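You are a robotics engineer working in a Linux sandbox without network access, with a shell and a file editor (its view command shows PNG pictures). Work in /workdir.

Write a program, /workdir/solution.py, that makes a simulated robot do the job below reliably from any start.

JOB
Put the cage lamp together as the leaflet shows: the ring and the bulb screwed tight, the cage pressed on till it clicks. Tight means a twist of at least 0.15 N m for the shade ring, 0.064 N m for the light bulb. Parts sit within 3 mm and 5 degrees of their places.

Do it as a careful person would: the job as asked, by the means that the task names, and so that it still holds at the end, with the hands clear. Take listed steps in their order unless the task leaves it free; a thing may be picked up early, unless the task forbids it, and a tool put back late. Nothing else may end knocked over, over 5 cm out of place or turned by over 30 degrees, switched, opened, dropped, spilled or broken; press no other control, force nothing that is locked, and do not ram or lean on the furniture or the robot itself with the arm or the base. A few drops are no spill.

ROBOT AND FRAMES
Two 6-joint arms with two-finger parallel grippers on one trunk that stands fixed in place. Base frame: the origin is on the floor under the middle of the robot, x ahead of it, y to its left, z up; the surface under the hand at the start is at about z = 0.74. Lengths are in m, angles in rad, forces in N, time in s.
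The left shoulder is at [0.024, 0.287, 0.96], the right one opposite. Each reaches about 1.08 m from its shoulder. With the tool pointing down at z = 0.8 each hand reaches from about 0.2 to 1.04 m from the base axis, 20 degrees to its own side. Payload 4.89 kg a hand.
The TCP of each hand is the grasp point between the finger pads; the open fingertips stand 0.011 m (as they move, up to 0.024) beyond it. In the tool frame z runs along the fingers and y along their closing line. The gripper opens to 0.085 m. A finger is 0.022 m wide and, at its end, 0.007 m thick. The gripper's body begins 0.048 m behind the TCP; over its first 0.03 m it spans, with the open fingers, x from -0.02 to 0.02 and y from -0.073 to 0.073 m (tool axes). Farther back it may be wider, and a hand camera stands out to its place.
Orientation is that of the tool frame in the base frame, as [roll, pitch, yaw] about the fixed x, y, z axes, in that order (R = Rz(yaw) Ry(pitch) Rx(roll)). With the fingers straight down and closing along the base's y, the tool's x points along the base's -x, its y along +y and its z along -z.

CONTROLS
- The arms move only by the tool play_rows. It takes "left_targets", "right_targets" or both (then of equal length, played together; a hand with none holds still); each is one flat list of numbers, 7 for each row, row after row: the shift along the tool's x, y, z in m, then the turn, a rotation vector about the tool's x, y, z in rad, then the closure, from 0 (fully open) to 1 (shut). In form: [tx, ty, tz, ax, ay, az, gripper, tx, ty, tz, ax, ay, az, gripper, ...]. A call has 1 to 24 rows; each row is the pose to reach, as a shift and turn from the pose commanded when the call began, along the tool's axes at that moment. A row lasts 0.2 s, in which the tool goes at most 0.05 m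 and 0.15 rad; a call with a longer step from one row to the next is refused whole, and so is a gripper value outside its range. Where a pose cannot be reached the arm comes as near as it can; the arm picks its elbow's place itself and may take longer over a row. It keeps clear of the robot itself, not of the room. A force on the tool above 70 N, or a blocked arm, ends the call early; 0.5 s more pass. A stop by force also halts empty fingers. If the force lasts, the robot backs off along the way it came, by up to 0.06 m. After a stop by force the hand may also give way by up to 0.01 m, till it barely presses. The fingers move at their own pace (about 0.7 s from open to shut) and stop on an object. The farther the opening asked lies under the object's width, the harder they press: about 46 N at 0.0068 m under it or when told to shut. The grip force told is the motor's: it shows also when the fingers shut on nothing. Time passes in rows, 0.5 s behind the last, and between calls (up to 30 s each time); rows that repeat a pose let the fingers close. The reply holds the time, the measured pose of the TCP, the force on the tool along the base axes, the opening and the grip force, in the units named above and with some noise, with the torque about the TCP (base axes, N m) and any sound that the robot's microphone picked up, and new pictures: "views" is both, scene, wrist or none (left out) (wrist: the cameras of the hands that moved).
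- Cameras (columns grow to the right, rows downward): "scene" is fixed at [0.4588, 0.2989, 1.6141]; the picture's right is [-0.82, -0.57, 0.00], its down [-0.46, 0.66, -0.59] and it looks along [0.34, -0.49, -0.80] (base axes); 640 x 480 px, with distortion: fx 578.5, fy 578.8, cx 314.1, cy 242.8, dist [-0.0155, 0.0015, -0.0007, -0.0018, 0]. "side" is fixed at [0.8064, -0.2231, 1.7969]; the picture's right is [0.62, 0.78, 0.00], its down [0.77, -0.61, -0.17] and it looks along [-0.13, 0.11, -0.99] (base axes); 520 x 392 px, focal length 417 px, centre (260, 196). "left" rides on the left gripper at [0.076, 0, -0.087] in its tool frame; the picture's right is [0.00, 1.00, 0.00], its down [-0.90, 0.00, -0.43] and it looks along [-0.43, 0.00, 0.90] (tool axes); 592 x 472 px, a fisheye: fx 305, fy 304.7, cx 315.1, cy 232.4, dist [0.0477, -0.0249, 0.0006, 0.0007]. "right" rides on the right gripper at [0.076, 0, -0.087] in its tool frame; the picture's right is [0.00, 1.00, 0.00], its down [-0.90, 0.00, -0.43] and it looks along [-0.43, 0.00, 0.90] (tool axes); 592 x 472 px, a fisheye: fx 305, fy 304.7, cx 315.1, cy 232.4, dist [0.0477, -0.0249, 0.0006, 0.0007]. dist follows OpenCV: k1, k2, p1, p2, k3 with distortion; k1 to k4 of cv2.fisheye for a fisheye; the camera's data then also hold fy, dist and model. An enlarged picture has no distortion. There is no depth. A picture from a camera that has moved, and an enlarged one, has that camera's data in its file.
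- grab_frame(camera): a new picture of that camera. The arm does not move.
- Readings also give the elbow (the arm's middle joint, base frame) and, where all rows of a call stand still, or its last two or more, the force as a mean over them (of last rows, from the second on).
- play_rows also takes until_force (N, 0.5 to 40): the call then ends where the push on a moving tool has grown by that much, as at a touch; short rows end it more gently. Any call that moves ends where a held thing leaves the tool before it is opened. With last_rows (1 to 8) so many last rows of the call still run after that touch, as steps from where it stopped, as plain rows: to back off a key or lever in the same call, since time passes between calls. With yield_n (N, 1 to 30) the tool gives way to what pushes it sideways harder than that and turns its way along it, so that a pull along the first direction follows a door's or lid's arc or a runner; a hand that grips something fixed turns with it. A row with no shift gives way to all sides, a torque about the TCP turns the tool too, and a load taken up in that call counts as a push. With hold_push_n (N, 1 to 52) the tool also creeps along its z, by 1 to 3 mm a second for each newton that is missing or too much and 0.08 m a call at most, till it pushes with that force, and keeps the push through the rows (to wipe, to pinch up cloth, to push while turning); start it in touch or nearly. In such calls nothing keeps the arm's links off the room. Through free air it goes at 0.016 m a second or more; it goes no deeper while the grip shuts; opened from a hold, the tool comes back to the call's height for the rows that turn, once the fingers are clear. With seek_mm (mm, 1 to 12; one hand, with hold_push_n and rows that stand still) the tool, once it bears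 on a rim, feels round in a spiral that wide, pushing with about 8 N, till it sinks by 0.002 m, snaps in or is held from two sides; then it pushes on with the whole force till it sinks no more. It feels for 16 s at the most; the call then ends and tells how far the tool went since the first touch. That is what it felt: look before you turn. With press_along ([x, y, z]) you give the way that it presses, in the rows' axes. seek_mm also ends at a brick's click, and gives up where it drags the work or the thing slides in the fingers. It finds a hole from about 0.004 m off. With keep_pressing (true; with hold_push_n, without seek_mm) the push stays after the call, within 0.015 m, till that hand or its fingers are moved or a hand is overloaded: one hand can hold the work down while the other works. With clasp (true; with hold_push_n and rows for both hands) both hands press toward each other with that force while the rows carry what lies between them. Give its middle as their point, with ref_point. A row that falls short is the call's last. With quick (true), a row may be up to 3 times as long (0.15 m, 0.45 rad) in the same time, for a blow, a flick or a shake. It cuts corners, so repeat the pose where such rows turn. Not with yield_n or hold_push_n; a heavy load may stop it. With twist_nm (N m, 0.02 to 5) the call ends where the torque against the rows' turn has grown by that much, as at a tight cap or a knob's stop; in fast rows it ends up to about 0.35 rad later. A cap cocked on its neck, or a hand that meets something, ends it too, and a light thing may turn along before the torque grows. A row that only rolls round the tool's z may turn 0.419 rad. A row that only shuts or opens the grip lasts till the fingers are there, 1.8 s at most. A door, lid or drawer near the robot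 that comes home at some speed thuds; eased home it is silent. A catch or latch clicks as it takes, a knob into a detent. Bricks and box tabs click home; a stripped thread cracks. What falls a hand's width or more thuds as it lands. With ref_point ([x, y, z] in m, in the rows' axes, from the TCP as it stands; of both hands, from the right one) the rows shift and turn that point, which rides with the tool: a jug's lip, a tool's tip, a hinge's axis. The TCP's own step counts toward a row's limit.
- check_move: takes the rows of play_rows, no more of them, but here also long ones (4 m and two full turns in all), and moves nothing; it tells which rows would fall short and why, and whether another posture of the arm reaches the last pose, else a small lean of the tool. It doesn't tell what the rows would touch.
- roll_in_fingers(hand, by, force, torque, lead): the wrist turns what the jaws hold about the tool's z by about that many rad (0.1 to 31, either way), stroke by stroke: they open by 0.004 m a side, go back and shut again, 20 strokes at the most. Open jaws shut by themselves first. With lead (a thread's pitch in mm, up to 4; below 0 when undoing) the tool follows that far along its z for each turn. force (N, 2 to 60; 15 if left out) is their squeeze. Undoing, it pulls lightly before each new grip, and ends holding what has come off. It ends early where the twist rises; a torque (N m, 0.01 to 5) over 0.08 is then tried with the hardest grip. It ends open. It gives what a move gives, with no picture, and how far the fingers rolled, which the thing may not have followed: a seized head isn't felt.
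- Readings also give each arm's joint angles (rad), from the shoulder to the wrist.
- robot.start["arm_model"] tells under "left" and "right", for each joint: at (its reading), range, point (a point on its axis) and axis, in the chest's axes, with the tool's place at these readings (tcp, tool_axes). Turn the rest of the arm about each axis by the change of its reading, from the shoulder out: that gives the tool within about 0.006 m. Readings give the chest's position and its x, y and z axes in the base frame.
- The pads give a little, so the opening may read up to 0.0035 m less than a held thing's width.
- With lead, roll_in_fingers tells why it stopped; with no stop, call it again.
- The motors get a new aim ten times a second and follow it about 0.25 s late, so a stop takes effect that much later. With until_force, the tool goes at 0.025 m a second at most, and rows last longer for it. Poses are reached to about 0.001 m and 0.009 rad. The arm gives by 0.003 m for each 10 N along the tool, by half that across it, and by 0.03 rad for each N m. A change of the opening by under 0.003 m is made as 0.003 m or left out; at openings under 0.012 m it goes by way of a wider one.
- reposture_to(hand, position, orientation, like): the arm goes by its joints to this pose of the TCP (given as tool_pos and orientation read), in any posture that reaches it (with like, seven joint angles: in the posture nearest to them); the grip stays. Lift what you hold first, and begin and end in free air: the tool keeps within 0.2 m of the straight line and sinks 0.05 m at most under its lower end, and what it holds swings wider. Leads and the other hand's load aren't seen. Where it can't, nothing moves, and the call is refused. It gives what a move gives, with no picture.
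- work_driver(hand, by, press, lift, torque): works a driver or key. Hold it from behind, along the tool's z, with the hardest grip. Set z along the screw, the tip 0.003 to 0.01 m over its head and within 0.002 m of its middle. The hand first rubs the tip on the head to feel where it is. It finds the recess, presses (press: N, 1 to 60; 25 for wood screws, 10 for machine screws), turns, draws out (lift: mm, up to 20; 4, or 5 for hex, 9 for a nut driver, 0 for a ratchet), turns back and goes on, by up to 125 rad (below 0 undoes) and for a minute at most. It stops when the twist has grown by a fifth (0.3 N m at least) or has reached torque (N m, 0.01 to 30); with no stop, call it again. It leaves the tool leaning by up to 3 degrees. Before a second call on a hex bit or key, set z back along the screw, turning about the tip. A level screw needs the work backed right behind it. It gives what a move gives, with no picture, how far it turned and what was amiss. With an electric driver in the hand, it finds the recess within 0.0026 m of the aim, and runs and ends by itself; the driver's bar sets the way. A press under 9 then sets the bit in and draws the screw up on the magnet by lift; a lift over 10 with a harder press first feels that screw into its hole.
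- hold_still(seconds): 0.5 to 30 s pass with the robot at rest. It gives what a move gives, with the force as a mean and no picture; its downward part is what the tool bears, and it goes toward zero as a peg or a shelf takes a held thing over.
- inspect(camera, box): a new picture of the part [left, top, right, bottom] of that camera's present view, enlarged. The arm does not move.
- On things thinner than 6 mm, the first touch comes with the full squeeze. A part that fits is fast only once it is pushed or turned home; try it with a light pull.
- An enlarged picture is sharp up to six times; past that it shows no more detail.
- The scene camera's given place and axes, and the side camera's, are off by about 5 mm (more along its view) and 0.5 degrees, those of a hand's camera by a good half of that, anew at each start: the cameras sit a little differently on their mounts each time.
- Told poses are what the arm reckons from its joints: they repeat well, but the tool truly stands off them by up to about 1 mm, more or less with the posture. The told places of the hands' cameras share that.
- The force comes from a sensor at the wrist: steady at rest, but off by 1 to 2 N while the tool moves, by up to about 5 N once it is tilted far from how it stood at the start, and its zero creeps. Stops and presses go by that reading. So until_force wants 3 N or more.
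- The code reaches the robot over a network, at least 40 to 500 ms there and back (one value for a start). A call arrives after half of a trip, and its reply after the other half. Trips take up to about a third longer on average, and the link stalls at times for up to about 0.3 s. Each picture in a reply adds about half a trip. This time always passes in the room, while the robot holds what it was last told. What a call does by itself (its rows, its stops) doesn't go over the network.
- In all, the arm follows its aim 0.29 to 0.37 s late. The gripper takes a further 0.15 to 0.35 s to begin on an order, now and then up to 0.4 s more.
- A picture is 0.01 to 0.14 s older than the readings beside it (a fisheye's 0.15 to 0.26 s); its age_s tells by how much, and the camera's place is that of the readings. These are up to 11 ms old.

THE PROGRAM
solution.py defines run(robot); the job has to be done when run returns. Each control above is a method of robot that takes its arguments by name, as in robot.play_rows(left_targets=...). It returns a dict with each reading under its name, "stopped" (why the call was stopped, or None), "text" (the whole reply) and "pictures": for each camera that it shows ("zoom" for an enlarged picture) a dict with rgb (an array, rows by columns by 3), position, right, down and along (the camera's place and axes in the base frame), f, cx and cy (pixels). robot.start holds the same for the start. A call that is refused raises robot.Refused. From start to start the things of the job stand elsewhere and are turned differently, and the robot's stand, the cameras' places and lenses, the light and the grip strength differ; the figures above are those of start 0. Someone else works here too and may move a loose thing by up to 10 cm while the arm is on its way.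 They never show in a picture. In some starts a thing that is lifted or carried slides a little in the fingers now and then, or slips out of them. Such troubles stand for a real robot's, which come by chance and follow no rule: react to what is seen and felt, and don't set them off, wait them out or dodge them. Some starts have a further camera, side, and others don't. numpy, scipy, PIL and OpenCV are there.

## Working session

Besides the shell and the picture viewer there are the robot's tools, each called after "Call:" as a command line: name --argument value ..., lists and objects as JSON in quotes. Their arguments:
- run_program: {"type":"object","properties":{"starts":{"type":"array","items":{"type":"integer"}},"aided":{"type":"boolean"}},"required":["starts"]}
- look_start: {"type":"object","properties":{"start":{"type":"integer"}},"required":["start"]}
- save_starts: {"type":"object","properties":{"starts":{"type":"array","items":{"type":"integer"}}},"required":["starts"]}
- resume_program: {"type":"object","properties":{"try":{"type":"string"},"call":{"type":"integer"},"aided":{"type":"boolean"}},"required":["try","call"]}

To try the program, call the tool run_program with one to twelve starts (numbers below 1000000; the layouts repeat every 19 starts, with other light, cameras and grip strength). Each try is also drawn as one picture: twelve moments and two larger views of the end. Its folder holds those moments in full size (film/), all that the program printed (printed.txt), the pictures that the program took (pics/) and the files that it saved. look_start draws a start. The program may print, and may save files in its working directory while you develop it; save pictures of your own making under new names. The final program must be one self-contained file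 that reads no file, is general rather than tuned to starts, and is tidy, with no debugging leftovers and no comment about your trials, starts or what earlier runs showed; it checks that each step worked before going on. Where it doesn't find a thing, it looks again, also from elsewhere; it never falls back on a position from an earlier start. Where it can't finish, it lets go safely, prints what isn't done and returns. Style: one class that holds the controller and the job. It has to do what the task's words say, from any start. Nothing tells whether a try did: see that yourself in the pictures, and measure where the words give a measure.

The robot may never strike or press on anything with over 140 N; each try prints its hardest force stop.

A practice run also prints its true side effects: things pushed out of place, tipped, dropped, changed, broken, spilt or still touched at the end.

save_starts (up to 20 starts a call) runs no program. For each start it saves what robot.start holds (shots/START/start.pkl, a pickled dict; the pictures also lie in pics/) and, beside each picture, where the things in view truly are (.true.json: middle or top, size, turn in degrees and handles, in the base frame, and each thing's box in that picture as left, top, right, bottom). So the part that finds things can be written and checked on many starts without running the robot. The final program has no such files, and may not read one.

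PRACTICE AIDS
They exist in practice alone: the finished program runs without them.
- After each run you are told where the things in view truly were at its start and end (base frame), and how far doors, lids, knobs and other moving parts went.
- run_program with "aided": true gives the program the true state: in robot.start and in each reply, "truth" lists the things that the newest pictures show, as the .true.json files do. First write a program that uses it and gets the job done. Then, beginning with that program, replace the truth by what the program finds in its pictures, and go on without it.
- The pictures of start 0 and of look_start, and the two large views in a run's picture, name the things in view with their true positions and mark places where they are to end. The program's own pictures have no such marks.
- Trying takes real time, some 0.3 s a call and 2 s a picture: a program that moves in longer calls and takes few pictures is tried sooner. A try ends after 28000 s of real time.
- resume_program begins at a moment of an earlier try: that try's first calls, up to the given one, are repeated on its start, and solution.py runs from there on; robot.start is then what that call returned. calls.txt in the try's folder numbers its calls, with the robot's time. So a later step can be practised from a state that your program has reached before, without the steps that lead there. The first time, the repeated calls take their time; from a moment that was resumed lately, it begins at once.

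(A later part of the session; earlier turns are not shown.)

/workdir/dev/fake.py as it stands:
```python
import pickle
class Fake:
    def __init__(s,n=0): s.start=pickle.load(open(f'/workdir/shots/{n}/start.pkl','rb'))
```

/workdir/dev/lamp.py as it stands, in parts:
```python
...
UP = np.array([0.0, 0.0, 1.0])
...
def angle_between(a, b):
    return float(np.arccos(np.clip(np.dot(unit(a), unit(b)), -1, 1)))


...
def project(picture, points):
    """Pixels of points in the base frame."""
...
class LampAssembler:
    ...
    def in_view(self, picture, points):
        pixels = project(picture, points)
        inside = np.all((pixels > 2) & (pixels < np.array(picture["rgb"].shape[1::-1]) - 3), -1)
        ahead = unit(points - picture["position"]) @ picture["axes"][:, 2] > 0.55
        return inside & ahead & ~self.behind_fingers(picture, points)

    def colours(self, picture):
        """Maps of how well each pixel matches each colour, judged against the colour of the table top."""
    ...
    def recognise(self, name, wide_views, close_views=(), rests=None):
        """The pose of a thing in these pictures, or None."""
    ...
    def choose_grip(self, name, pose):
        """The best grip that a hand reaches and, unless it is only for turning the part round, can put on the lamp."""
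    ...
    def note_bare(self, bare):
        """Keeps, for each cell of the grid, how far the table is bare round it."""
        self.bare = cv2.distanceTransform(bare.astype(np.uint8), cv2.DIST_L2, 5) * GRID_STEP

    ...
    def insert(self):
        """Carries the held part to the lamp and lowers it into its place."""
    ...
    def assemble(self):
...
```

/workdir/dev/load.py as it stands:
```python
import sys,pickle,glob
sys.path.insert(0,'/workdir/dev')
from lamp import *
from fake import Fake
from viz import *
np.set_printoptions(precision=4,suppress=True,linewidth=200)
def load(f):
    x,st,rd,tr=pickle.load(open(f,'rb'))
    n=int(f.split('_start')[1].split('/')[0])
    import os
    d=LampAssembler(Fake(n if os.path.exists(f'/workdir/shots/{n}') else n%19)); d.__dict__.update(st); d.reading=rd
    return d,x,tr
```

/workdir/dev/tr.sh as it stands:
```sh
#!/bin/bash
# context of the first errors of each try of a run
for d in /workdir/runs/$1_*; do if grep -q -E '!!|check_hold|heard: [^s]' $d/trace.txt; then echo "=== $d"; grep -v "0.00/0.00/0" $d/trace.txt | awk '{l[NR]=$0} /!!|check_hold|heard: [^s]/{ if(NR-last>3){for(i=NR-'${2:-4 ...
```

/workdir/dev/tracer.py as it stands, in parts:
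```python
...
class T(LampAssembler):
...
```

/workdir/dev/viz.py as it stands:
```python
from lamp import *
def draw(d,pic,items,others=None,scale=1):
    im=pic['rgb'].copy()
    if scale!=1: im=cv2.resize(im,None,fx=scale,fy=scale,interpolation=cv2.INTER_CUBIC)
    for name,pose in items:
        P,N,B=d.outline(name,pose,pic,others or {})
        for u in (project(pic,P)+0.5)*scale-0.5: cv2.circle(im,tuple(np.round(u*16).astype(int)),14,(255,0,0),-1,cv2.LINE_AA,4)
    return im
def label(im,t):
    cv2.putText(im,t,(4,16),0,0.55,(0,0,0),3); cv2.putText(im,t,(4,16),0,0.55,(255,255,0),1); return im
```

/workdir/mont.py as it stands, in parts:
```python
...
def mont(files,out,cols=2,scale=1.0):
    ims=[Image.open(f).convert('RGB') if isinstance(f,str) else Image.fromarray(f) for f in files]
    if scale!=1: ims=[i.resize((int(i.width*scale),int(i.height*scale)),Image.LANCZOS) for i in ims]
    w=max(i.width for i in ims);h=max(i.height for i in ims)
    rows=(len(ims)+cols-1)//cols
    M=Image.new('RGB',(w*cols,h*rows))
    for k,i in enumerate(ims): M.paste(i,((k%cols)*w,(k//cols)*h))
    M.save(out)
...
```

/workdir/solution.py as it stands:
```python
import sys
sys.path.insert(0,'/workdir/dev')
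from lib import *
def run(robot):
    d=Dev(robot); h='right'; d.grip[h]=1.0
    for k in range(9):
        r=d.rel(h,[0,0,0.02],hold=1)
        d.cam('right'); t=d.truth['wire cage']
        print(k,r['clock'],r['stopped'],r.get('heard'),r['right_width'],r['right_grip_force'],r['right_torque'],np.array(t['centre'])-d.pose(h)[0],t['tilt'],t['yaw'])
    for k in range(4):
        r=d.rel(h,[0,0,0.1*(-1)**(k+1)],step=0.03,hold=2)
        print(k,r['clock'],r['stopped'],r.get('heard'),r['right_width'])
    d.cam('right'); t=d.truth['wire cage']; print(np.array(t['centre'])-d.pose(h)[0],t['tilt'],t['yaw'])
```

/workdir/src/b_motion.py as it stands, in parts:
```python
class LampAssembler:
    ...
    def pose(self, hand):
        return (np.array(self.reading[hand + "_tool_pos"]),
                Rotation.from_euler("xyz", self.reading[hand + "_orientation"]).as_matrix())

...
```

```bash
cd /workdir; cat >> dev/load.py <<'E'
_load=load
def load(f):
    d,x,tr=_load(f)
    if d.bare.dtype==bool: d.note_bare(d.bare)
    return d,x,tr
E
cat > /tmp/d.py <<'E'
import sys,time; sys.path.insert(0,'/workdir/dev')
from load import *
from multiprocessing import Pool
def one(f):
    d,(name,a,k),tr=load(f)
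    t=time.time(); pose=d.recognise(name,*a,**k); t1=time.time()-t
    if pose is None: return f+' None'
    d.things[name]=pose
    g=d.choose_grip(name,pose); T=tr['light bulb']
    return ' '.join(map(str,(f[5:],'%.2f'%d.debug[1],'tilt %.0f/%d'%(np.degrees(angle_between(pose[1][:,2],UP)),T['tilt']),np.round(1000*(pose[0]+0.04*pose[1][:,2]-T['centre']),1),g and ('%.2f'%g['cost'],g['hand'],bool(g['direct']),g['width'],'lean %.2f'%angle_between(-g['tool'][:,2],pose[1][:,2])),'%.1f'%t1)))
for r in Pool(4).map(one,sorted(glob.glob('runs/019_start*/*_rec_bulb.pkl'))): print(r)
E
nproc; OMP_NUM_THREADS=1 python /tmp/d.py
```

```text
2
019_start14/0416_rec_bulb.pkl 0.62 tilt 76/78 [ 0.3 -0.9 -2.2] ('1.47', 'right', True, 0.046, 'lean 0.75') 7.1
019_start14/0458_rec_bulb.pkl 0.52 tilt 79/78 [ 0.4 -0.1 -1.7] ('1.21', 'right', True, 0.046, 'lean 0.75') 6.3
019_start14/0498_rec_bulb.pkl 0.53 tilt 79/78 [ 0.7 -0.5 -1.6] ('1.20', 'right', True, 0.046, 'lean 0.75') 8.9
019_start14/0565_rec_bulb.pkl 0.54 tilt 79/78 [ 0.5 -0.  -1.6] ('1.21', 'right', True, 0.046, 'lean 0.75') 8.7
019_start14/0608_rec_bulb.pkl 0.52 tilt 79/78 [ 0.2 -0.3 -2.1] ('1.20', 'right', True, 0.046, 'lean 0.75') 7.2
019_start14/0651_rec_bulb.pkl 0.55 tilt 79/78 [-0.1  0.4 -0.9] ('1.21', 'right', True, 0.046, 'lean 0.75') 8.1
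019_start16/0424_rec_bulb.pkl 0.60 tilt 76/78 [-0.2 -0.  -0.3] ('1.14', 'right', True, 0.046, 'lean 0.60') 4.5
019_start20/0489_rec_bulb.pkl 0.77 tilt 4/0 [-3.2  0.1  1.9] ('0.35', 'right', True, 0.046, 'lean 0.45') 7.1
019_start24/0410_rec_bulb.pkl 0.57 tilt 79/78 [ 1.3 -0.1 -0.8] ('3.37', 'right', False, 0.046, 'lean 1.50') 8.9
019_start24/0458_rec_bulb.pkl 0.49 tilt 77/78 [ 0.8 -0.1 -0.5] ('3.52', 'right', False, 0.046, 'lean 1.35') 7.6
019_start24/0505_rec_bulb.pkl 0.54 tilt 76/78 [ 0.7  0.4 -0.6] ('1.02', 'right', True, 0.046, 'lean 0.60') 8.0
019_start25/0459_rec_bulb.pkl 0.59 tilt 77/78 [-0.8  0.9 -0.7] ('1.31', 'right', True, 0.046, 'lean 0.60') 9.1
019_start26/0417_rec_bulb.pkl 0.60 tilt 66/70 [-1.   0.3 -0.2] ('0.66', 'right', True, 0.046, 'lean 0.60') 7.6
019_start27/0438_rec_bulb.pkl 0.73 tilt 6/0 [-3.1 -0.1  0.2] ('0.31', 'right', True, 0.046, 'lean 0.45') 7.4
019_start27/0542_rec_bulb.pkl 0.69 tilt 28/25 [-0.4 -0.1 -0. ] ('0.21', 'right', True, 0.046, 'lean 0.45') 7.1
019_start27/0646_rec_bulb.pkl 0.66 tilt 28/26 [-1.2  0.2 -0.4] ('0.21', 'right', True, 0.046, 'lean 0.45') 7.1
019_start27/0752_rec_bulb.pkl 0.76 tilt 28/26 [-0.4  0.3  0.5] ('0.21', 'right', True, 0.046, 'lean 0.45') 7.3
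019_start27/0861_rec_bulb.pkl 0.58 tilt 88/86 [-0.2  0.6 -0.4] ('3.51', 'right', False, 0.046, 'lean 1.65') 8.3
019_start27/0909_rec_bulb.pkl 0.54 tilt 76/78 [-1.8  1.2 -1.2] ('1.01', 'right', True, 0.046, 'lean 0.75') 6.6
019_start28/0450_rec_bulb.pkl 0.56 tilt 79/78 [-0.2  0.2 -2. ] ('3.26', 'right', False, 0.046, 'lean 1.50') 8.5
019_start28/0503_rec_bulb.pkl 0.54 tilt 76/78 [-1.1  1.2 -2.3] ('1.11', 'right', True, 0.046, 'lean 0.45') 8.5
019_start28/0515_rec_bulb.pkl 0.56 tilt 77/78 [-1.2  1.  -1.5] ('1.03', 'right', True, 0.046, 'lean 0.60') 5.7
019_start29/0421_rec_bulb.pkl 0.59 tilt 84/86 [ 0.  -1.4  0.3] ('1.38', 'right', True, 0.046, 'lean 0.90') 8.7
019_start30/0432_rec_bulb.pkl 0.69 tilt 5/0 [-1.9 -1.   1.4] ('0.32', 'right', True, 0.046, 'lean 0.45') 6.5
019_start31/0523_rec_bulb.pkl 0.52 tilt 84/85 [ 1.6  0.3 -2.1] ('3.26', 'right', False, 0.046, 'lean 1.50') 5.0
019_start31/0585_rec_bulb.pkl 0.54 tilt 77/78 [ 0.   1.3 -0.9] ('1.05', 'right', True, 0.046, 'lean 0.60') 3.4
019_start7/0472_rec_bulb.pkl 0.57 tilt 69/70 [-0.5 -1.  -1.1] ('0.86', 'right', True, 0.046, 'lean 0.60') 2.9
```

```bash
cd /workdir; cat > dev/driver.py <<'E'
import sys
sys.path.insert(0,'/workdir/dev')
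from tracer import *
def run(robot):
    T(robot).assemble()
E
cp dev/driver.py solution.py
```

```text
(no output)
```

Call:
run_program --starts '[27,14,20,38,39,40,41,42,46,47,48,49]' --aided true

```text
start 27: the program ran to its end; ended at 328 s after 185 calls; force stops 0; side effects: none; picture: runs/021_start27/film.png
truly, at the start (base frame, m): lamp base middle [0.809, -0.097, 0.781], turned -67.0 degrees; brass sleeve middle [0.705, 0.186, 0.761], turned -83.0 degrees; enamel shade middle [0.851, 0.179, 0.764], turned -177.0 degrees; shade ring middle [0.654, -0.385, 0.754], turned -153.0 degrees; light bulb middle [0.8, -0.341, 0.786], turned 10.0 degrees; wire cage middle [0.902, -0.317, 0.776], turned -25.0 degrees; shade board middle [0.794, 0.197, 0.743], turned -83.0 degrees; bulb board middle [0.8, -0.341, 0.752], turned -80.0 degrees
truly, at the end (base frame, m): lamp base middle [0.732, -0.053, 0.781], turned -64.0 degrees; brass sleeve middle [0.774, 0.036, 0.765], turned -68.0 degrees; enamel shade middle [0.851, 0.179, 0.764], turned -177.0 degrees; shade ring middle [0.654, -0.385, 0.754], turned -153.0 degrees; light bulb middle [0.8, -0.341, 0.786], turned 10.0 degrees; wire cage middle [0.902, -0.317, 0.776], turned -25.0 degrees; bulb board middle [0.8, -0.341, 0.752], turned -80.0 degrees; shade board middle [0.794, 0.197, 0.743], turned -83.0 degrees
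Trouble: the sleeve is no longer where it was.
Trouble: the sleeve has slipped from the fingers.
Trouble: the sleeve isn't in sight.
Trouble: the sleeve isn't in sight.
Trouble: the sleeve isn't in sight.
Not done: putting on the sleeve, putting on the shade, screwing on the ring, screwing in the bulb, pressing on the cage.

start 14: the program ran to its end; ended at 769 s after 391 calls; force stops 0; side effects: none; picture: runs/021_start14/film.png
truly, at the start (base frame, m): lamp base middle [0.828, 0.11, 0.781], turned -135.0 degrees; brass sleeve middle [0.739, 0.328, 0.761], turned 173.0 degrees; enamel shade middle [0.863, 0.34, 0.764], turned -91.0 degrees; shade ring middle [0.686, -0.182, 0.755], turned -6.0 degrees; light bulb middle [0.838, -0.213, 0.766], turned 14.0 degrees; wire cage middle [0.979, -0.244, 0.77], turned 54.0 degrees; shade board middle [0.818, 0.341, 0.743], turned -91.0 degrees
truly, at the end (base frame, m): lamp base middle [0.729, 0.05, 0.781], turned -135.0 degrees; brass sleeve middle [0.729, 0.05, 0.779], turned 171.0 degrees; enamel shade middle [0.729, 0.051, 0.812], turned 163.0 degrees; shade ring middle [0.729, 0.05, 0.806], turned -30.0 degrees; light bulb middle [0.729, 0.05, 0.838], turned -118.0 degrees; wire cage middle [0.729, 0.05, 0.852], turned 135.0 degrees; shade board middle [0.818, 0.341, 0.743], turned -91.0 degrees
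The lamp is put together.

start 20: the program ran to its end; ended at 774 s after 370 calls; force stops 0; side effects: none; picture: runs/021_start20/film.png
truly, at the start (base frame, m): lamp base middle [0.78, -0.041, 0.781], turned 42.0 degrees; brass sleeve middle [0.709, 0.251, 0.761], turned -86.0 degrees; enamel shade middle [0.837, 0.274, 0.764], turned -178.0 degrees; shade ring middle [0.727, -0.309, 0.755], turned -55.0 degrees; light bulb middle [0.799, -0.288, 0.786], turned 6.0 degrees; wire cage middle [0.883, -0.257, 0.776], turned -79.0 degrees; bulb board middle [0.799, -0.288, 0.752], turned -84.0 degrees; shade board middle [0.799, 0.257, 0.743], turned -86.0 degrees
truly, at the end (base frame, m): lamp base middle [0.753, -0.014, 0.781], turned 42.0 degrees; brass sleeve middle [0.752, -0.015, 0.779], turned -72.0 degrees; enamel shade middle [0.753, -0.013, 0.812], turned 76.0 degrees; shade ring middle [0.753, -0.014, 0.806], turned -65.0 degrees; light bulb middle [0.753, -0.014, 0.838], turned 38.0 degrees; wire cage middle [0.753, -0.014, 0.852], turned 105.0 degrees; bulb board middle [0.799, -0.288, 0.752], turned -84.0 degrees; shade board middle [0.799, 0.257, 0.743], turned -86.0 degrees
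The lamp is put together.

start 38: the program ran to its end; ended at 809 s after 445 calls; force stops 0; side effects: none; picture: runs/021_start38/film.png
truly, at the start (base frame, m): lamp base middle [0.81, -0.183, 0.781], turned -177.0 degrees; brass sleeve middle [0.723, 0.114, 0.761], turned -86.0 degrees; enamel shade middle [0.858, 0.123, 0.764], turned -86.0 degrees; shade ring middle [0.686, -0.418, 0.755], turned -16.0 degrees; light bulb middle [0.81, -0.414, 0.765], turned 4.0 degrees; wire cage middle [0.875, -0.432, 0.776], turned -152.0 degrees; bulb board middle [0.786, -0.38, 0.752], turned -85.0 degrees; shade board middle [0.813, 0.12, 0.743], turned -86.0 degrees
truly, at the end (base frame, m): lamp base middle [0.724, -0.063, 0.781], turned -178.0 degrees; brass sleeve middle [0.723, -0.063, 0.779], turned -70.0 degrees; enamel shade middle [0.724, -0.063, 0.812], turned 174.0 degrees; shade ring middle [0.724, -0.063, 0.806], turned -24.0 degrees; light bulb middle [0.724, -0.063, 0.838], turned -152.0 degrees; wire cage middle [0.724, -0.063, 0.852], turned 121.0 degrees; bulb board middle [0.786, -0.38, 0.752], turned -85.0 degrees
Trouble: the sleeve has slipped from the fingers.
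Trouble: the shade has slipped from the fingers.
Trouble: the shade has slipped from the fingers.
The lamp is put together.

start 39: the program ran to its end; ended at 848 s after 371 calls; force stops 0; side effects: none; picture: runs/021_start39/film.png
truly, at the start (base frame, m): lamp base middle [0.78, -0.041, 0.781], turned 42.0 degrees; brass sleeve middle [0.709, 0.251, 0.761], turned -86.0 degrees; enamel shade middle [0.837, 0.274, 0.764], turned -178.0 degrees; shade ring middle [0.727, -0.309, 0.755], turned -55.0 degrees; light bulb middle [0.799, -0.288, 0.786], turned 6.0 degrees; wire cage middle [0.883, -0.257, 0.776], turned -79.0 degrees; bulb board middle [0.799, -0.288, 0.752], turned -84.0 degrees; shade board middle [0.799, 0.257, 0.743], turned -86.0 degrees
truly, at the end (base frame, m): lamp base middle [0.75, -0.031, 0.781], turned 46.0 degrees; brass sleeve middle [0.75, -0.031, 0.779], turned -82.0 degrees; enamel shade middle [0.75, -0.031, 0.812], turned 82.0 degrees; shade ring middle [0.75, -0.031, 0.806], turned -60.0 degrees; light bulb middle [0.75, -0.031, 0.838], turned 80.0 degrees; wire cage middle [0.75, -0.031, 0.852], turned 108.0 degrees; bulb board middle [0.799, -0.288, 0.752], turned -84.0 degrees; shade board middle [0.799, 0.257, 0.743], turned -86.0 degrees
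The lamp is put together.

start 40: the program ran to its end; ended at 764 s after 368 calls; force stops 0; side effects: none; picture: runs/021_start40/film.png
truly, at the start (base frame, m): lamp base middle [0.841, 0.118, 0.781], turned 7.0 degrees; brass sleeve middle [0.735, 0.3, 0.761], turned -90.0 degrees; enamel shade middle [0.905, 0.333, 0.764], turned 61.0 degrees; shade ring middle [0.724, -0.215, 0.755], turned -18.0 degrees; light bulb middle [0.711, -0.356, 0.76], turned -177.0 degrees; wire cage middle [0.953, -0.226, 0.778], turned -161.0 degrees; shade board middle [0.825, 0.3, 0.743], turned -90.0 degrees; bulb board middle [0.82, -0.221, 0.752], turned -76.0 degrees
truly, at the end (base frame, m): lamp base middle [0.733, 0.051, 0.781], turned 8.0 degrees; brass sleeve middle [0.732, 0.051, 0.779], turned -90.0 degrees; enamel shade middle [0.733, 0.051, 0.812], turned -32.0 degrees; shade ring middle [0.733, 0.051, 0.806], turned -23.0 degrees; light bulb middle [0.733, 0.051, 0.838], turned -100.0 degrees; wire cage middle [0.733, 0.051, 0.852], turned 135.0 degrees; shade board middle [0.825, 0.3, 0.743], turned -90.0 degrees; bulb board middle [0.82, -0.221, 0.752], turned -76.0 degrees
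The lamp is put together.

start 41: the program ran to its end; ended at 749 s after 395 calls; force stops 0; side effects: none; picture: runs/021_start41/film.png
truly, at the start (base frame, m): lamp base middle [0.847, 0.067, 0.781], turned -43.0 degrees; brass sleeve middle [0.782, 0.338, 0.761], turned 29.0 degrees; enamel shade middle [0.923, 0.321, 0.764], turned -175.0 degrees; shade ring middle [0.716, -0.238, 0.753], turned -134.0 degrees; light bulb middle [0.83, -0.17, 0.786], turned 0.0 degrees; wire cage middle [0.925, -0.207, 0.776], turned 54.0 degrees; shade board middle [0.861, 0.359, 0.743], turned -98.0 degrees
truly, at the end (base frame, m): lamp base middle [0.762, 0.003, 0.781], turned -44.0 degrees; brass sleeve middle [0.761, 0.003, 0.779], turned 29.0 degrees; enamel shade middle [0.761, 0.003, 0.812], turned 83.0 degrees; shade ring middle [0.762, 0.003, 0.806], turned -126.0 degrees; light bulb middle [0.762, 0.003, 0.838], turned 12.0 degrees; wire cage middle [0.762, 0.003, 0.852], turned 121.0 degrees; shade board middle [0.861, 0.359, 0.743], turned -98.0 degrees
The lamp is put together.

start 42: the program ran to its end; ended at 759 s after 389 calls; force stops 0; side effects: none; picture: runs/021_start42/film.png
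truly, at the start (base frame, m): lamp base middle [0.777, -0.03, 0.781], turned -17.0 degrees; brass sleeve middle [0.697, 0.274, 0.761], turned -101.0 degrees; enamel shade middle [0.83, 0.25, 0.764], turned -101.0 degrees; shade ring middle [0.668, -0.328, 0.755], turned 97.0 degrees; light bulb middle [0.7, -0.241, 0.766], turned 80.0 degrees; wire cage middle [0.901, -0.328, 0.774], turned 161.0 degrees; bulb board middle [0.78, -0.27, 0.752], turned -90.0 degrees; shade board middle [0.786, 0.258, 0.743], turned -101.0 degrees
truly, at the end (base frame, m): lamp base middle [0.76, -0.015, 0.781], turned -17.0 degrees; brass sleeve middle [0.76, -0.015, 0.779], turned -102.0 degrees; enamel shade middle [0.76, -0.015, 0.812], turned 153.0 degrees; shade ring middle [0.76, -0.015, 0.806], turned 117.0 degrees; light bulb middle [0.76, -0.015, 0.838], turned -150.0 degrees; wire cage middle [0.76, -0.015, 0.852], turned 136.0 degrees; bulb board middle [0.78, -0.27, 0.752], turned -90.0 degrees; shade board middle [0.786, 0.258, 0.743], turned -101.0 degrees
Trouble: the sleeve is no longer where it was.
The lamp is put together.

start 46: the program ran to its end; ended at 760 s after 367 calls; force stops 0; side effects: none; picture: runs/021_start46/film.png
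truly, at the start (base frame, m): lamp base middle [0.809, -0.097, 0.781], turned -67.0 degrees; brass sleeve middle [0.705, 0.186, 0.761], turned -83.0 degrees; enamel shade middle [0.851, 0.179, 0.764], turned -177.0 degrees; shade ring middle [0.654, -0.385, 0.754], turned -153.0 degrees; light bulb middle [0.8, -0.341, 0.786], turned 10.0 degrees; wire cage middle [0.902, -0.317, 0.776], turned -25.0 degrees; bulb board middle [0.8, -0.341, 0.752], turned -80.0 degrees; shade board middle [0.794, 0.197, 0.743], turned -83.0 degrees
truly, at the end (base frame, m): lamp base middle [0.737, -0.04, 0.781], turned -67.0 degrees; brass sleeve middle [0.737, -0.04, 0.779], turned -80.0 degrees; enamel shade middle [0.738, -0.04, 0.812], turned 80.0 degrees; shade ring middle [0.737, -0.04, 0.806], turned -178.0 degrees; light bulb middle [0.737, -0.04, 0.838], turned -19.0 degrees; wire cage middle [0.737, -0.04, 0.852], turned 120.0 degrees; bulb board middle [0.8, -0.341, 0.752], turned -80.0 degrees; shade board middle [0.794, 0.196, 0.743], turned -83.0 degrees
The lamp is put together.

start 47: the program ran to its end; ended at 858 s after 394 calls; force stops 0; side effects: none; picture: runs/021_start47/film.png
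truly, at the start (base frame, m): lamp base middle [0.862, 0.079, 0.781], turned 30.0 degrees; brass sleeve middle [0.735, 0.3, 0.761], turned -90.0 degrees; enamel shade middle [0.893, 0.297, 0.764], turned 126.0 degrees; shade ring middle [0.727, -0.268, 0.755], turned -61.0 degrees; light bulb middle [0.845, -0.348, 0.76], turned -79.0 degrees; wire cage middle [0.936, -0.175, 0.776], turned -154.0 degrees; shade board middle [0.825, 0.3, 0.743], turned -90.0 degrees; bulb board middle [0.83, -0.22, 0.752], turned -90.0 degrees
truly, at the end (base frame, m): lamp base middle [0.755, 0.017, 0.781], turned 34.0 degrees; brass sleeve middle [0.754, 0.017, 0.779], turned -87.0 degrees; enamel shade middle [0.755, 0.016, 0.812], turned 22.0 degrees; shade ring middle [0.755, 0.017, 0.806], turned -68.0 degrees; light bulb middle [0.755, 0.017, 0.838], turned -60.0 degrees; wire cage middle [0.755, 0.017, 0.852], turned 120.0 degrees; shade board middle [0.825, 0.3, 0.743], turned -90.0 degrees; bulb board middle [0.83, -0.22, 0.752], turned -90.0 degrees
The lamp is put together.

start 48: the program ran to its end; ended at 393 s after 219 calls; force stops 0; side effects: none; picture: runs/021_start48/film.png
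truly, at the start (base frame, m): lamp base middle [0.777, 0.061, 0.781], turned 78.0 degrees; brass sleeve middle [0.691, 0.278, 0.761], turned -63.0 degrees; enamel shade middle [0.818, 0.269, 0.764], turned -101.0 degrees; shade ring middle [0.667, -0.269, 0.755], turned -64.0 degrees; light bulb middle [0.853, -0.28, 0.761], turned 4.0 degrees; wire cage middle [0.896, -0.179, 0.776], turned -145.0 degrees; bulb board middle [0.78, -0.22, 0.752], turned -90.0 degrees; shade board middle [0.774, 0.278, 0.743], turned -101.0 degrees
truly, at the end (base frame, m): lamp base middle [0.741, 0.035, 0.781], turned 78.0 degrees; brass sleeve middle [0.677, 0.233, 0.771], turned -132.0 degrees; enamel shade middle [0.818, 0.269, 0.764], turned -101.0 degrees; shade ring middle [0.667, -0.269, 0.755], turned -64.0 degrees; light bulb middle [0.853, -0.28, 0.761], turned 4.0 degrees; wire cage middle [0.896, -0.179, 0.776], turned -145.0 degrees; shade board middle [0.774, 0.278, 0.743], turned -101.0 degrees; bulb board middle [0.78, -0.22, 0.752], turned -90.0 degrees
Trouble: the right camera's views of the socket don't agree.
Trouble: the sleeve has slipped from the fingers.
Trouble: the sleeve isn't in sight.
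Trouble: the sleeve isn't in sight.
Trouble: the sleeve isn't in sight.
Trouble: the sleeve isn't in sight.
Not done: putting on the sleeve, putting on the shade, screwing on the ring, screwing in the bulb, pressing on the cage.

start 49: the program ran to its end; ended at 763 s after 367 calls; force stops 0; side effects: none; picture: runs/021_start49/film.png
truly, at the start (base frame, m): lamp base middle [0.791, -0.039, 0.781], turned -147.0 degrees; brass sleeve middle [0.705, 0.24, 0.761], turned -82.0 degrees; enamel shade middle [0.839, 0.23, 0.764], turned -70.0 degrees; shade ring middle [0.7, -0.258, 0.755], turned -54.0 degrees; light bulb middle [0.797, -0.258, 0.786], turned -26.0 degrees; wire cage middle [0.858, -0.331, 0.776], turned -103.0 degrees; bulb board middle [0.797, -0.258, 0.752], turned -116.0 degrees; shade board middle [0.794, 0.253, 0.743], turned -82.0 degrees
truly, at the end (base frame, m): lamp base middle [0.754, -0.015, 0.781], turned -148.0 degrees; brass sleeve middle [0.754, -0.015, 0.779], turned -82.0 degrees; enamel shade middle [0.754, -0.015, 0.812], turned -178.0 degrees; shade ring middle [0.754, -0.015, 0.806], turned -77.0 degrees; light bulb middle [0.754, -0.015, 0.838], turned 4.0 degrees; wire cage middle [0.754, -0.015, 0.852], turned 133.0 degrees; shade board middle [0.794, 0.253, 0.743], turned -82.0 degrees; bulb board middle [0.797, -0.258, 0.752], turned -116.0 degrees
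The lamp is put together.
```

```bash
cd /workdir; dev/tr.sh 021 8 3 | cut -c1-220
```

```text
=== /workdir/runs/021_start27
 111.5 #60  put_on sleeve
 111.5 #60   locate sleeve
 115.9 #64     recognise sleeve 0.92/0.81/1 (array([0.706, 0.186, 0.744]), 'err [ 0.7  0.3 -1.7] tilt 0.2/0')
 115.9 #64     recognise shade 0.89/0.66/1 (array([0.852, 0.179, 0.743]), 'err [ 0.9 -0.2 -2.6] tilt 0.0/0')
 115.9 #64   pick sleeve
 115.9 #64     grip sleeve ('left', 'cost -0.01', 'direct', True, 'w', 0.049, 0.067, 'z', array([ 0., -0., -1.]), 'x', array([-1., -0., -0.]), 'lean 0.00') 0.1s
 120.8 #68     refit sleeve 0.72 d [ 0.2 -0.   0.4] 0.3 err [ 0.8  0.3 -1.3] tilt 0.4/0
 123.7 #70     refit sleeve FAILED 0.08
 123.7 #70    !! pick the sleeve is no longer where it was
--
 152.6 #84   pick sleeve
 152.6 #84     grip sleeve ('left', 'cost -0.01', 'direct', True, 'w', 0.049, 0.067, 'z', array([ 0., -0., -1.]), 'x', array([-1., -0., -0.]), 'lean 0.00') 0.1s
 157.7 #88     refit sleeve 0.73 d [ 0.3 -0.1  0.4] 0.3 err [ 0.6  0.2 -0.9] tilt 0.5/0
 160.7 #90     refit sleeve 0.74 d [0.2 0.2 0.1] 0.0 err [ 0.9  0.4 -0.8] tilt 0.4/0
 169.7 #95     hold 0.0483 [-0.4, -0.1, 0.5]
 171.6 #97     refit sleeve 0.75 d [-0.1 -0.5 -0.1] 0.2 err [ 0.6  0.3 -0.6] tilt 0.6/0
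 171.6 #97   insert
 173.3 #98      stop: ['stopped in row 5 (left hand): the held thing left the tool; the commanded pose is now the measured one'] [0.7336, 0.0259, 0.8492] [0.1, -0.4, 0.0] -0.01 0.0097 None
 173.3 #98    check_hold
--
 178.3 #101  survey
 187.4 #107    recognise base 0.83/0.79/1 (array([ 0.731, -0.054,  0.74 ]), 'err [-0.7 -1.2  0.3] tilt 0.3/0')
 187.4 #107    recognise shade 0.98/0.57/1 (array([0.85 , 0.178, 0.744]), 'err [-1.2 -1.2 -2. ] tilt 0.2/0')
 187.4 #107    recognise ring 0.97/0.77/2 (array([ 0.65 , -0.389,  0.743]), 'err [-3.2 -2.3 -2.5] tilt 14.0/11')
 187.4 #107    recognise bulb 1.91/0.92/5 (array([ 0.8  , -0.342,  0.748]), 'err [-2.1 -0.8  1.6] tilt 2.8/0')
 187.4 #107    recognise cage 2.16/0.61/3 (array([ 0.922, -0.271,  0.785]), 'err [-2.2 -2.4 -2.2] tilt 102.4/103')
 228.2 #129  put_on sleeve
 228.2 #129   locate sleeve
 228.2 #129    !! locate the sleeve isn't in sight
--
=== /workdir/runs/021_start38
 111.0 #64     recognise sleeve 0.97/0.76/1 (array([0.723, 0.113, 0.745]), 'err [-0. -1. -1.] tilt 0.4/0')
 111.0 #64     recognise shade 0.89/0.66/1 (array([0.857, 0.122, 0.746]), 'err [-0.9 -1.5 -0.3] tilt 0.2/0')
 111.0 #64   pick sleeve
 111.0 #64     grip sleeve ('left', 'cost -0.01', 'direct', True, 'w', 0.049, 0.067, 'z', array([ 0.01, -0.  , -1.  ]), 'x', array([-1.  , -0.  , -0.01]), 'lean 0.00') 0.1s
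 116.2 #68     refit sleeve 0.69 d [-0.1  0.5  0.6] 0.4 err [-0.2 -0.6 -0.5] tilt 0.7/0
 119.0 #70     refit sleeve 0.68 d [0.1 0.  0. ] 0.2 err [-0.2 -0.6 -0.5] tilt 0.9/0
 127.8 #75     hold 0.0486 [-0.2, 0.6, 2.9]
 129.4 #76      stop: ['stopped in row 6 (left hand): the held thing left the tool; the commanded pose is now the measured one'] [0.7231, 0.1135, 0.8013] [0.3, 0.3, 0.0] 0.0 0.0376 None
 129.4 #76    check_hold
--
 202.1 #119   pick shade
 202.1 #119     grip shade ('left', 'cost -0.01', 'direct', True, 'w', 0.0036, 0.022, 'z', array([ 0., -0., -1.]), 'x', array([-1., -0., -0.]), 'lean 0.00') 0.0s
 207.0 #123     refit shade 0.81 d [0.  0.3 0.2] 0.2 err [-0.6 -0.8  0.1] tilt 0.2/0
 209.9 #125     refit shade 0.78 d [-0.2  0.  -0.2] 0.1 err [-0.8 -0.8 -0.1] tilt 0.2/0
 217.7 #130     hold 0.003 [-0.1, 0.3, 0.5]
 219.6 #132     refit shade 0.73 d [-3.  -0.8 -0.8] 0.2 err [-0.7 -0.8 -1.1] tilt 0.2/0
 219.6 #132   insert
 221.0 #133      stop: ['stopped in row 5 (left hand): the held thing left the tool; the commanded pose is now the measured one'] [0.8571, 0.0459, 0.8943] [0.1, 0.5, -0.1] -0.01 0.0 None
 221.0 #133    check_hold
--
 254.7 #148   pick shade
 254.7 #148     grip shade ('left', 'cost -0.01', 'direct', True, 'w', 0.0036, 0.022, 'z', array([ 0., -0., -1.]), 'x', array([-1., -0., -0.]), 'lean 0.00') 0.1s
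 259.8 #152     refit shade 0.81 d [ 0.1 -0.2 -0.1] 0.2 err [-0.3 -0.6 -0. ] tilt 0.2/0
 262.8 #154     refit shade 0.76 d [ 0.  -0.1 -0.2] 0.0 err [-0.3 -0.8 -0.2] tilt 0.2/0
 271.1 #159     hold 0.0023 [0.6, 0.1, 0.5]
 272.9 #161     refit shade 0.73 d [-4.4 -0.6 -0.6] 0.1 err [-0.8 -0.8 -0.6] tilt 0.3/1
 272.9 #161   insert
 274.2 #162      stop: ['stopped in row 4 (left hand): the held thing left the tool; the commanded pose is now the measured one'] [0.8584, 0.0177, 0.8944] [0.1, 0.6, 0.5] -0.01 0.0 None
 274.2 #162    check_hold
--
=== /workdir/runs/021_start42
 115.8 #60  put_on sleeve
 115.8 #60   locate sleeve
 120.7 #64     recognise sleeve 0.99/0.77/1 (array([0.698, 0.272, 0.745]), 'err [ 0.8 -1.8 -1.1] tilt 0.2/0')
 120.7 #64     recognise shade 0.99/0.63/1 (array([0.83 , 0.246, 0.745]), 'err [-0.1 -4.  -1. ] tilt 0.2/0')
 120.7 #64   pick sleeve
 120.7 #64     grip sleeve ('left', 'cost -0.01', 'direct', True, 'w', 0.049, 0.067, 'z', array([ 0., -0., -1.]), 'x', array([-1., -0., -0.]), 'lean 0.00') 0.1s
 126.3 #68     refit sleeve 0.72 d [ 0.2  0.1 -0.2] 0.3 err [ 0.9 -1.7 -1.3] tilt 0.5/0
 129.8 #70     refit sleeve FAILED 0.10
 129.8 #70    !! pick the sleeve is no longer where it was
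--
=== /workdir/runs/021_start48
  31.9 #16     refit base 0.81 d [-2.4 -1.8  0.2] 0.1 err [-2.8  5.4  8.3] tilt 0.4/0
  34.9 #18     refit base 0.76 d [ 0.1 -0.2 -0.3] 0.2 err [-2.8  5.2  8.1] tilt 0.5/0
  43.5 #23     hold 0.0385 [-1.0, -3.7, 0.6]
  45.0 #25     refit base 0.83 d [0.1 2.2 0.1] 0.2 err [-3.4  4.9  8. ] tilt 0.6/0
  45.0 #25   put_down
  48.6 #27      stop: ['stopped in row 4 (left hand): the force on the tool changed by as much as was asked; the commanded pose now li'] [0.737, 0.0358, 0.824] [0.0, -1.4, -5.6] -0.01 0.0385 None
  51.9 #29  calibrate_camera right
  81.2 #45    calib [-0.0062 -0.0006  0.007  -0.0003 -0.0036  0.0001] [0.7411 0.0344 0.7415] 0.002187710331253225
  81.2 #45   !! calibrate_camera the right camera's views of the socket don't agree
--
 167.3 #90   pick sleeve
 167.3 #90     grip sleeve ('left', 'cost -0.01', 'direct', True, 'w', 0.049, 0.067, 'z', array([ 0.,  0., -1.]), 'x', array([-1., -0., -0.]), 'lean 0.00') 0.1s
 172.3 #94     refit sleeve 0.69 d [ 0.4 -0.2  0.6] 0.3 err [1.1 1.  0.5] tilt 0.6/0
 175.3 #96     refit sleeve 0.68 d [-0.1 -0.   0.1] 0.1 err [0.9 1.  0.6] tilt 0.6/0
 184.6 #101     hold 0.0488 [1.0, 0.9, -0.2]
 186.5 #103     refit sleeve 0.74 d [-0.1  0.4  0.2] 0.2 err [1.1 1.5 0.7] tilt 0.8/0
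 186.5 #103   insert
 188.3 #104      stop: ['stopped in row 5 (left hand): the held thing left the tool; the commanded pose is now the measured one'] [0.7196, 0.1484, 0.8454] [0.8, 0.0, -0.8] 0.0 0.0129 None
 188.3 #104    check_hold
--
 202.5 #113    recognise base 0.84/0.78/1 (array([0.74 , 0.033, 0.74 ]), 'err [-1.1 -2.2 -0.4] tilt 0.1/0')
 202.5 #113    recognise shade 0.97/0.63/1 (array([0.817, 0.27 , 0.747]), 'err [-0.7  1.2  1.2] tilt 0.1/0')
 202.5 #113    recognise ring 1.00/0.89/1 (array([ 0.667, -0.271,  0.747]), 'err [-0.1 -1.7  1.3] tilt 1.2/0')
 202.5 #113    recognise holder 0.95/0.71/1 (array([ 0.779, -0.222,  0.748]), '')
 202.5 #113    recognise bulb 1.94/0.69/5 (array([ 0.866, -0.246,  0.747]), 'err [ 0.6 -2.2 -1.7] tilt 71.7/86')
 202.5 #113    recognise cage 2.16/0.59/4 (array([ 0.924, -0.224,  0.791]), 'err [-1.7 -1.4  2. ] tilt 104.2/103')
 243.6 #135  put_on sleeve
 243.6 #135   locate sleeve
 243.6 #135    !! locate the sleeve isn't in sight
--
```

View /workdir/runs/021_start27/film.png

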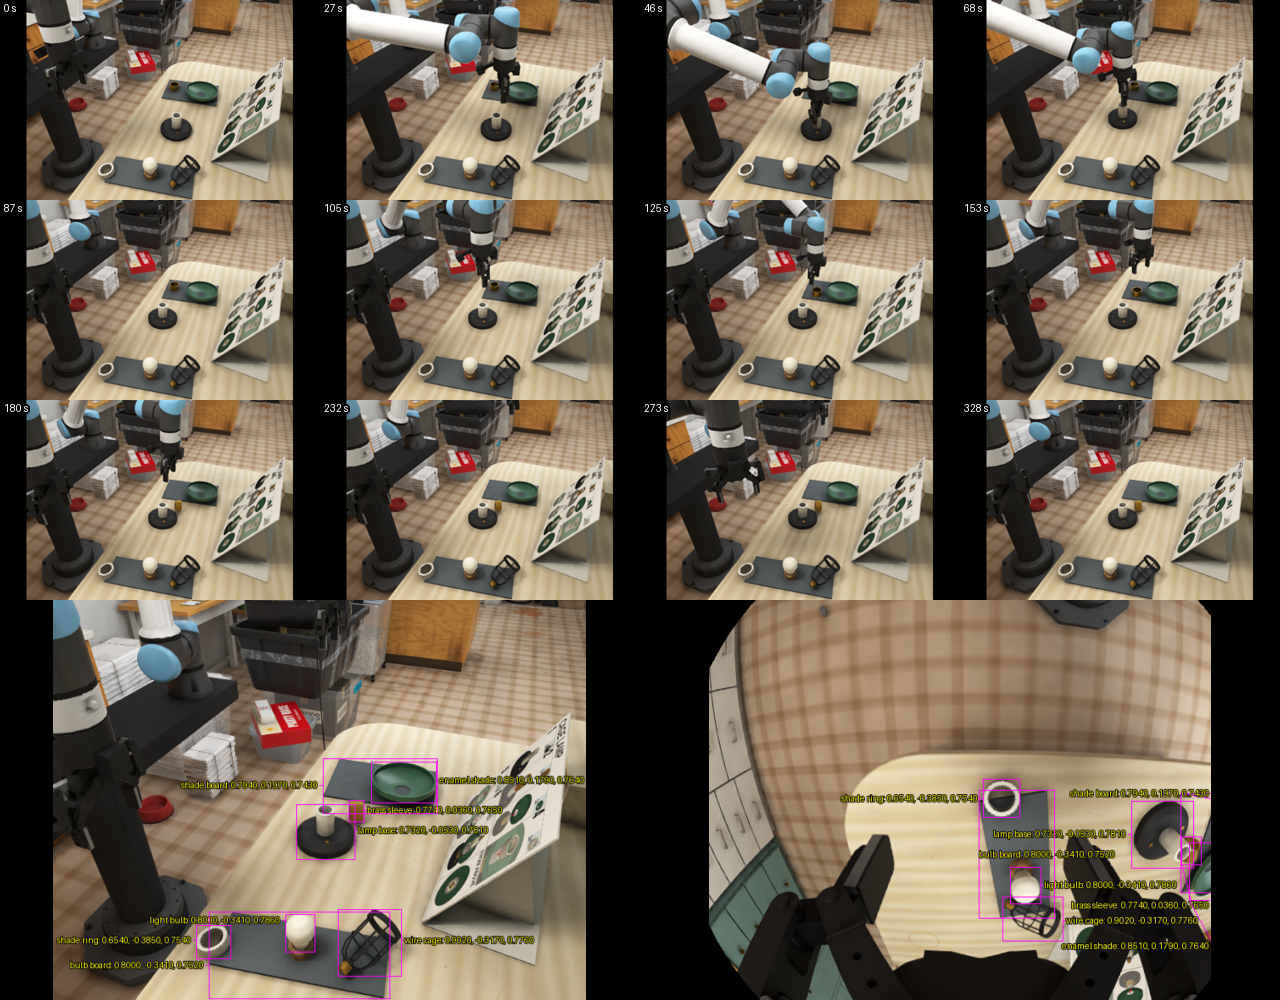

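```bash
cd /workdir; ls runs/021_start27 runs/021_start48 | tr '\n' ' '; ls runs/021_start27/pics | grep -v json | tr '\n' ' '; cat dev/viz.py dev/lib.py mont.py; sed -n 95,104p runs/021_start27/calls.txt | cut -c1-150
```

```text
runs/021_start27: 0027_rec_bulb_fail.pkl 0123_refit_fail.pkl 0187_rec_sleeve_fail.pkl 0200_rec_sleeve_fail.pkl 0215_rec_sleeve_fail.pkl 0222_rec_sleeve_fail.pkl 0236_rec_sleeve_fail.pkl 0250_rec_sleeve_fail.pkl 0265_rec_sleeve_fail.pkl 0273_rec_sleeve_fail.pkl 0286_rec_sleeve_fail.pkl 0299_rec_sleeve_fail.pkl 0314_rec_sleeve_fail.pkl 0322_rec_sleeve_fail.pkl calls.txt film film.png pics printed.txt solution.py trace.txt  runs/021_start48: 0026_rec_sleeve_fail.pkl 0202_rec_sleeve_fail.pkl 0215_rec_sleeve_fail.pkl 0230_rec_sleeve_fail.pkl 0238_rec_sleeve_fail.pkl 0251_rec_sleeve_fail.pkl 0265_rec_sleeve_fail.pkl 0281_rec_sleeve_fail.pkl 0288_rec_sleeve_fail.pkl 0302_rec_sleeve_fail.pkl 0315_rec_sleeve_fail.pkl 0330_rec_sleeve_fail.pkl 0337_rec_sleeve_fail.pkl 0351_rec_sleeve_fail.pkl 0365_rec_sleeve_fail.pkl 0380_rec_sleeve_fail.pkl 0387_rec_sleeve_fail.pkl calls.txt film film.png pics printed.txt solution.py trace.txt 000_left.png 000_right.png 000_scene.png 000_side.png 003_left.png 007_right.png 014_right.png 015_zoom.png 020_zoom.png 022_zoom.png 031_zoom.png 041_zoom.png 043_zoom.png 046_zoom.png 048_zoom.png 051_zoom.png 053_zoom.png 056_zoom.png 062_zoom.png 064_zoom.png 067_zoom.png 069_zoom.png 072_zoom.png 074_zoom.png 077_zoom.png 080_left.png 081_zoom.png 086_zoom.png 088_zoom.png 094_left.png 098_right.png 105_left.png 106_zoom.png 110_zoom.png 113_zoom.png 121_zoom.png 129_left.png 132_right.png 136_left.png 139_right.png 142_left.png 147_right.png 152_left.png 155_right.png 161_left.png 164_right.png 168_left.png 171_right.png 174_left.png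 179_right.png 183_left.png 187_right.png 192_left.png 195_right.png 199_left.png 202_right.png 205_left.png 210_right.png 214_left.png 217_right.png from lamp import *
def draw(d,pic,items,others=None,scale=1):
    im=pic['rgb'].copy()
    if scale!=1: im=cv2.resize(im,None,fx=scale,fy=scale,interpolation=cv2.INTER_CUBIC)
    for name,pose in items:
        P,N,B=d.outline(name,pose,pic,others or {})
        for u in (project(pic,P)+0.5)*scale-0.5: cv2.circle(im,tuple(np.round(u*16).astype(int)),14,(255,0,0),-1,cv2.LINE_AA,4)
    return im
def label(im,t):
    cv2.putText(im,t,(4,16),0,0.55,(0,0,0),3); cv2.putText(im,t,(4,16),0,0.55,(255,255,0),1); return im
import numpy as np, cv2
from scipy.spatial.transform import Rotation as Rot
np.set_printoptions(precision=4,suppress=True,linewidth=200)
def unit(v): v=np.asarray(v,float); return v/np.linalg.norm(v)
def rv(v): return Rot.from_rotvec(v).as_matrix()
def frame(z,xhint):
    z=unit(z); x=unit(np.asarray(xhint,float)-z*np.dot(xhint,z)); return np.column_stack([x,np.cross(z,x),z])
def down(yaw=0): return frame([0,0,-1],[-np.cos(yaw),-np.sin(yaw),0])
class Dev:
    def __init__(s,robot):
        s.r=robot; s.last=robot.start if 'left_tool_pos' in robot.start else robot.hold_still(seconds=0.5); s.grip={'left':0.,'right':0.}
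        for h in s.grip:
            if s.last[h+'_grip_force']>5: s.grip[h]=1.
            else: s.grip[h]=float(np.clip(1-s.last[h+'_width']/0.085,0,1))
        s.truth={}
        s.upd(robot.start)
    def upd(s,r):
        if 'left_tool_pos' in r: s.last=r
        for t in r.get('truth',[]) or []: s.truth[t['name']]=t
        return r
    def pose(s,h): return np.array(s.last[h+'_tool_pos']),Rot.from_euler('xyz',s.last[h+'_orientation']).as_matrix()
    def brief(s,h,tag=''):
        r=s.last
        extra=[l for l in r['text'].split('\n') if not l.startswith(('left_','right_','chest','clock'))]
        print(tag,'t=%.1f'%r['clock'],h,r[h+'_tool_pos'],r[h+'_orientation'],'F',r[h+'_contact_force'],'T',r[h+'_torque'],'w',r[h+'_width'],'g',r[h+'_grip_force'],[e[:400].replace("the commanded pose now lies on the row's line, as far along as the tool got",'') for e in extra if not e.startswith('truth') and 'joints allow' not in e])
    def move(s,h,p=None,R=None,g=None,step=0.04,turn=0.13,hold=0,**kw):
        p0,R0=s.pose(h)
        p=p0 if p is None else np.asarray(p,float); R=R0 if R is None else R
        if g is not None: s.grip[h]=g
        w=Rot.from_matrix(R0.T@R).as_rotvec()
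        n=max(1,int(np.ceil(max(np.linalg.norm(p-p0)/step,np.linalg.norm(w)/turn))))
        P=[(p0+(p-p0)*k/n,R0@rv(w*k/n)) for k in range(1,n+1)]+[(p,R)]*hold
        while P:
            ch,P=P[:24],P[24:]
            rows=[]
            for q,Q in ch: rows+=list(R0.T@(q-p0))+list(Rot.from_matrix(R0.T@Q).as_rotvec())+[s.grip[h]]
            r=s.upd(s.r.play_rows(**{h+'_targets':[float(x) for x in rows]},**kw))
            p0,R0=ch[-1]
            if r['stopped']: break
        return r
    def rel(s,h,d,**kw): return s.move(h,s.pose(h)[0]+np.array(d),**kw)
    def width(s,h,w,**kw): return s.move(h,g=float(np.clip(1-w/0.085,0,1)),**kw)
    def cam(s,name):
        return s.upd(s.r.grab_frame(camera=name))['pictures'][name]
    def zoom(s,name,pic,P,rad):
        c=project(pic,np.array(P)[None])[0]; d=np.linalg.norm(np.array(P)-pic['position']); k=pic['f']*rad/d
        H,W=pic['rgb'].shape[:2]
        b=[max(0,c[0]-k*W/H),max(0,c[1]-k),min(W,c[0]+k*W/H),min(H,c[1]+k)]
        return s.upd(s.r.inspect(camera=name,box=[int(round(x)) for x in b]))['pictures']['zoom']
    def tr(s,*ns,cam='side'):
        s.cam(cam)
        for n in ns: print('   TRUE',n,s.truth[n]['centre'],s.truth[n]['yaw'],s.truth[n]['tilt'])
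    def C(s,n): return np.array(s.truth[n]['centre'])
def project(pic,P):
    A=np.array([pic['right'],pic['down'],pic['along']])
    q=(P-pic['position'])@A.T
    x,y=q[...,0]/q[...,2],q[...,1]/q[...,2]
    m=pic.get('model')
    if m=='fisheye':
        r=np.hypot(q[...,0],q[...,1])+1e-12; t=np.arctan2(r,q[...,2]); k=pic['dist']
        td=t*(1+k[0]*t**2+k[1]*t**4+k[2]*t**6+k[3]*t**8); x,y=q[...,0]/r*td,q[...,1]/r*td
    elif m=='radial':
        k1,k2,p1,p2,k3=pic['dist']; r2=x*x+y*y; f=1+k1*r2+k2*r2**2+k3*r2**3
        x,y=x*f+2*p1*x*y+p2*(r2+2*x*x),y*f+p1*(r2+2*y*y)+2*p2*x*y
    return np.stack([pic['f']*x+pic['cx'],pic.get('fy',pic['f'])*y+pic['cy']],-1)
import sys
from PIL import Image
def mont(files,out,cols=2,scale=1.0):
    ims=[Image.open(f).convert('RGB') if isinstance(f,str) else Image.fromarray(f) for f in files]
    if scale!=1: ims=[i.resize((int(i.width*scale),int(i.height*scale)),Image.LANCZOS) for i in ims]
    w=max(i.width for i in ims);h=max(i.height for i in ims)
    rows=(len(ims)+cols-1)//cols
    M=Image.new('RGB',(w*cols,h*rows))
    for k,i in enumerate(ims): M.paste(i,((k%cols)*w,(k//cols)*h))
    M.save(out)
if __name__=='__main__':
    mont(sys.argv[4:],sys.argv[1],int(sys.argv[2]),float(sys.argv[3]))
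95 169.7 s play_rows
96 171.6 s play_rows
97 171.6 s inspect
98 173.3 s play_rows
99 174.9 s hold_still
100 176.4 s play_rows
101 178.3 s play_rows
102 180.0 s play_rows
103 183.3 s play_rows
104 183.4 s grab_frame
```

```bash
cd /workdir; cat > /tmp/e.py <<'E'
import sys; sys.path.insert(0,'/workdir/dev'); sys.path.insert(0,'/workdir')
from load import *
from mont import mont
ims=[]
for f in ['runs/021_start27/0187_rec_sleeve_fail.pkl','runs/021_start48/0202_rec_sleeve_fail.pkl']:
    d,(name,a,k),tr=load(f); T=tr['brass sleeve']; print(T)
    for p in a[0]:
        u=project(p,np.array(T['centre'])).astype(int); 
        if not d.in_view(p,np.array([T['centre']]))[0]: continue
        c=lambda im: cv2.resize(cv2.getRectSubPix(im,(100,100),tuple(map(float,u))),None,fx=2.5,fy=2.5,interpolation=cv2.INTER_CUBIC)
        ims+= [c(p['rgb']),c(np.dstack([d.colours(p)['brass']*255]*3).astype(np.uint8))]
d,(name,a,k),tr=load(glob.glob('runs/021_start46/*rec_ring.pkl')[0])
ims+=[cv2.resize(p['rgb'][:,60:-60],(250,250)) for p in a[1]]
d,(name,a,k),tr=load(glob.glob('runs/021_start49/*rec_ring.pkl')[0])
ims+=[cv2.resize(p['rgb'][:,60:-60],(250,250)) for p in a[1]]
mont(ims,'v/a.png',4)
E
python /tmp/e.py
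```

```text
{'name': 'brass sleeve', 'centre': [0.774, 0.036, 0.765], 'size': [0.049, 0.049, 0.03], 'yaw': -68.0, 'tilt': 90, 'foot_top_z': [0.739, 0.79]}
{'name': 'brass sleeve', 'centre': [0.677, 0.233, 0.771], 'size': [0.049, 0.049, 0.03], 'yaw': -132.0, 'tilt': 90, 'foot_top_z': [0.74, 0.801]}
```

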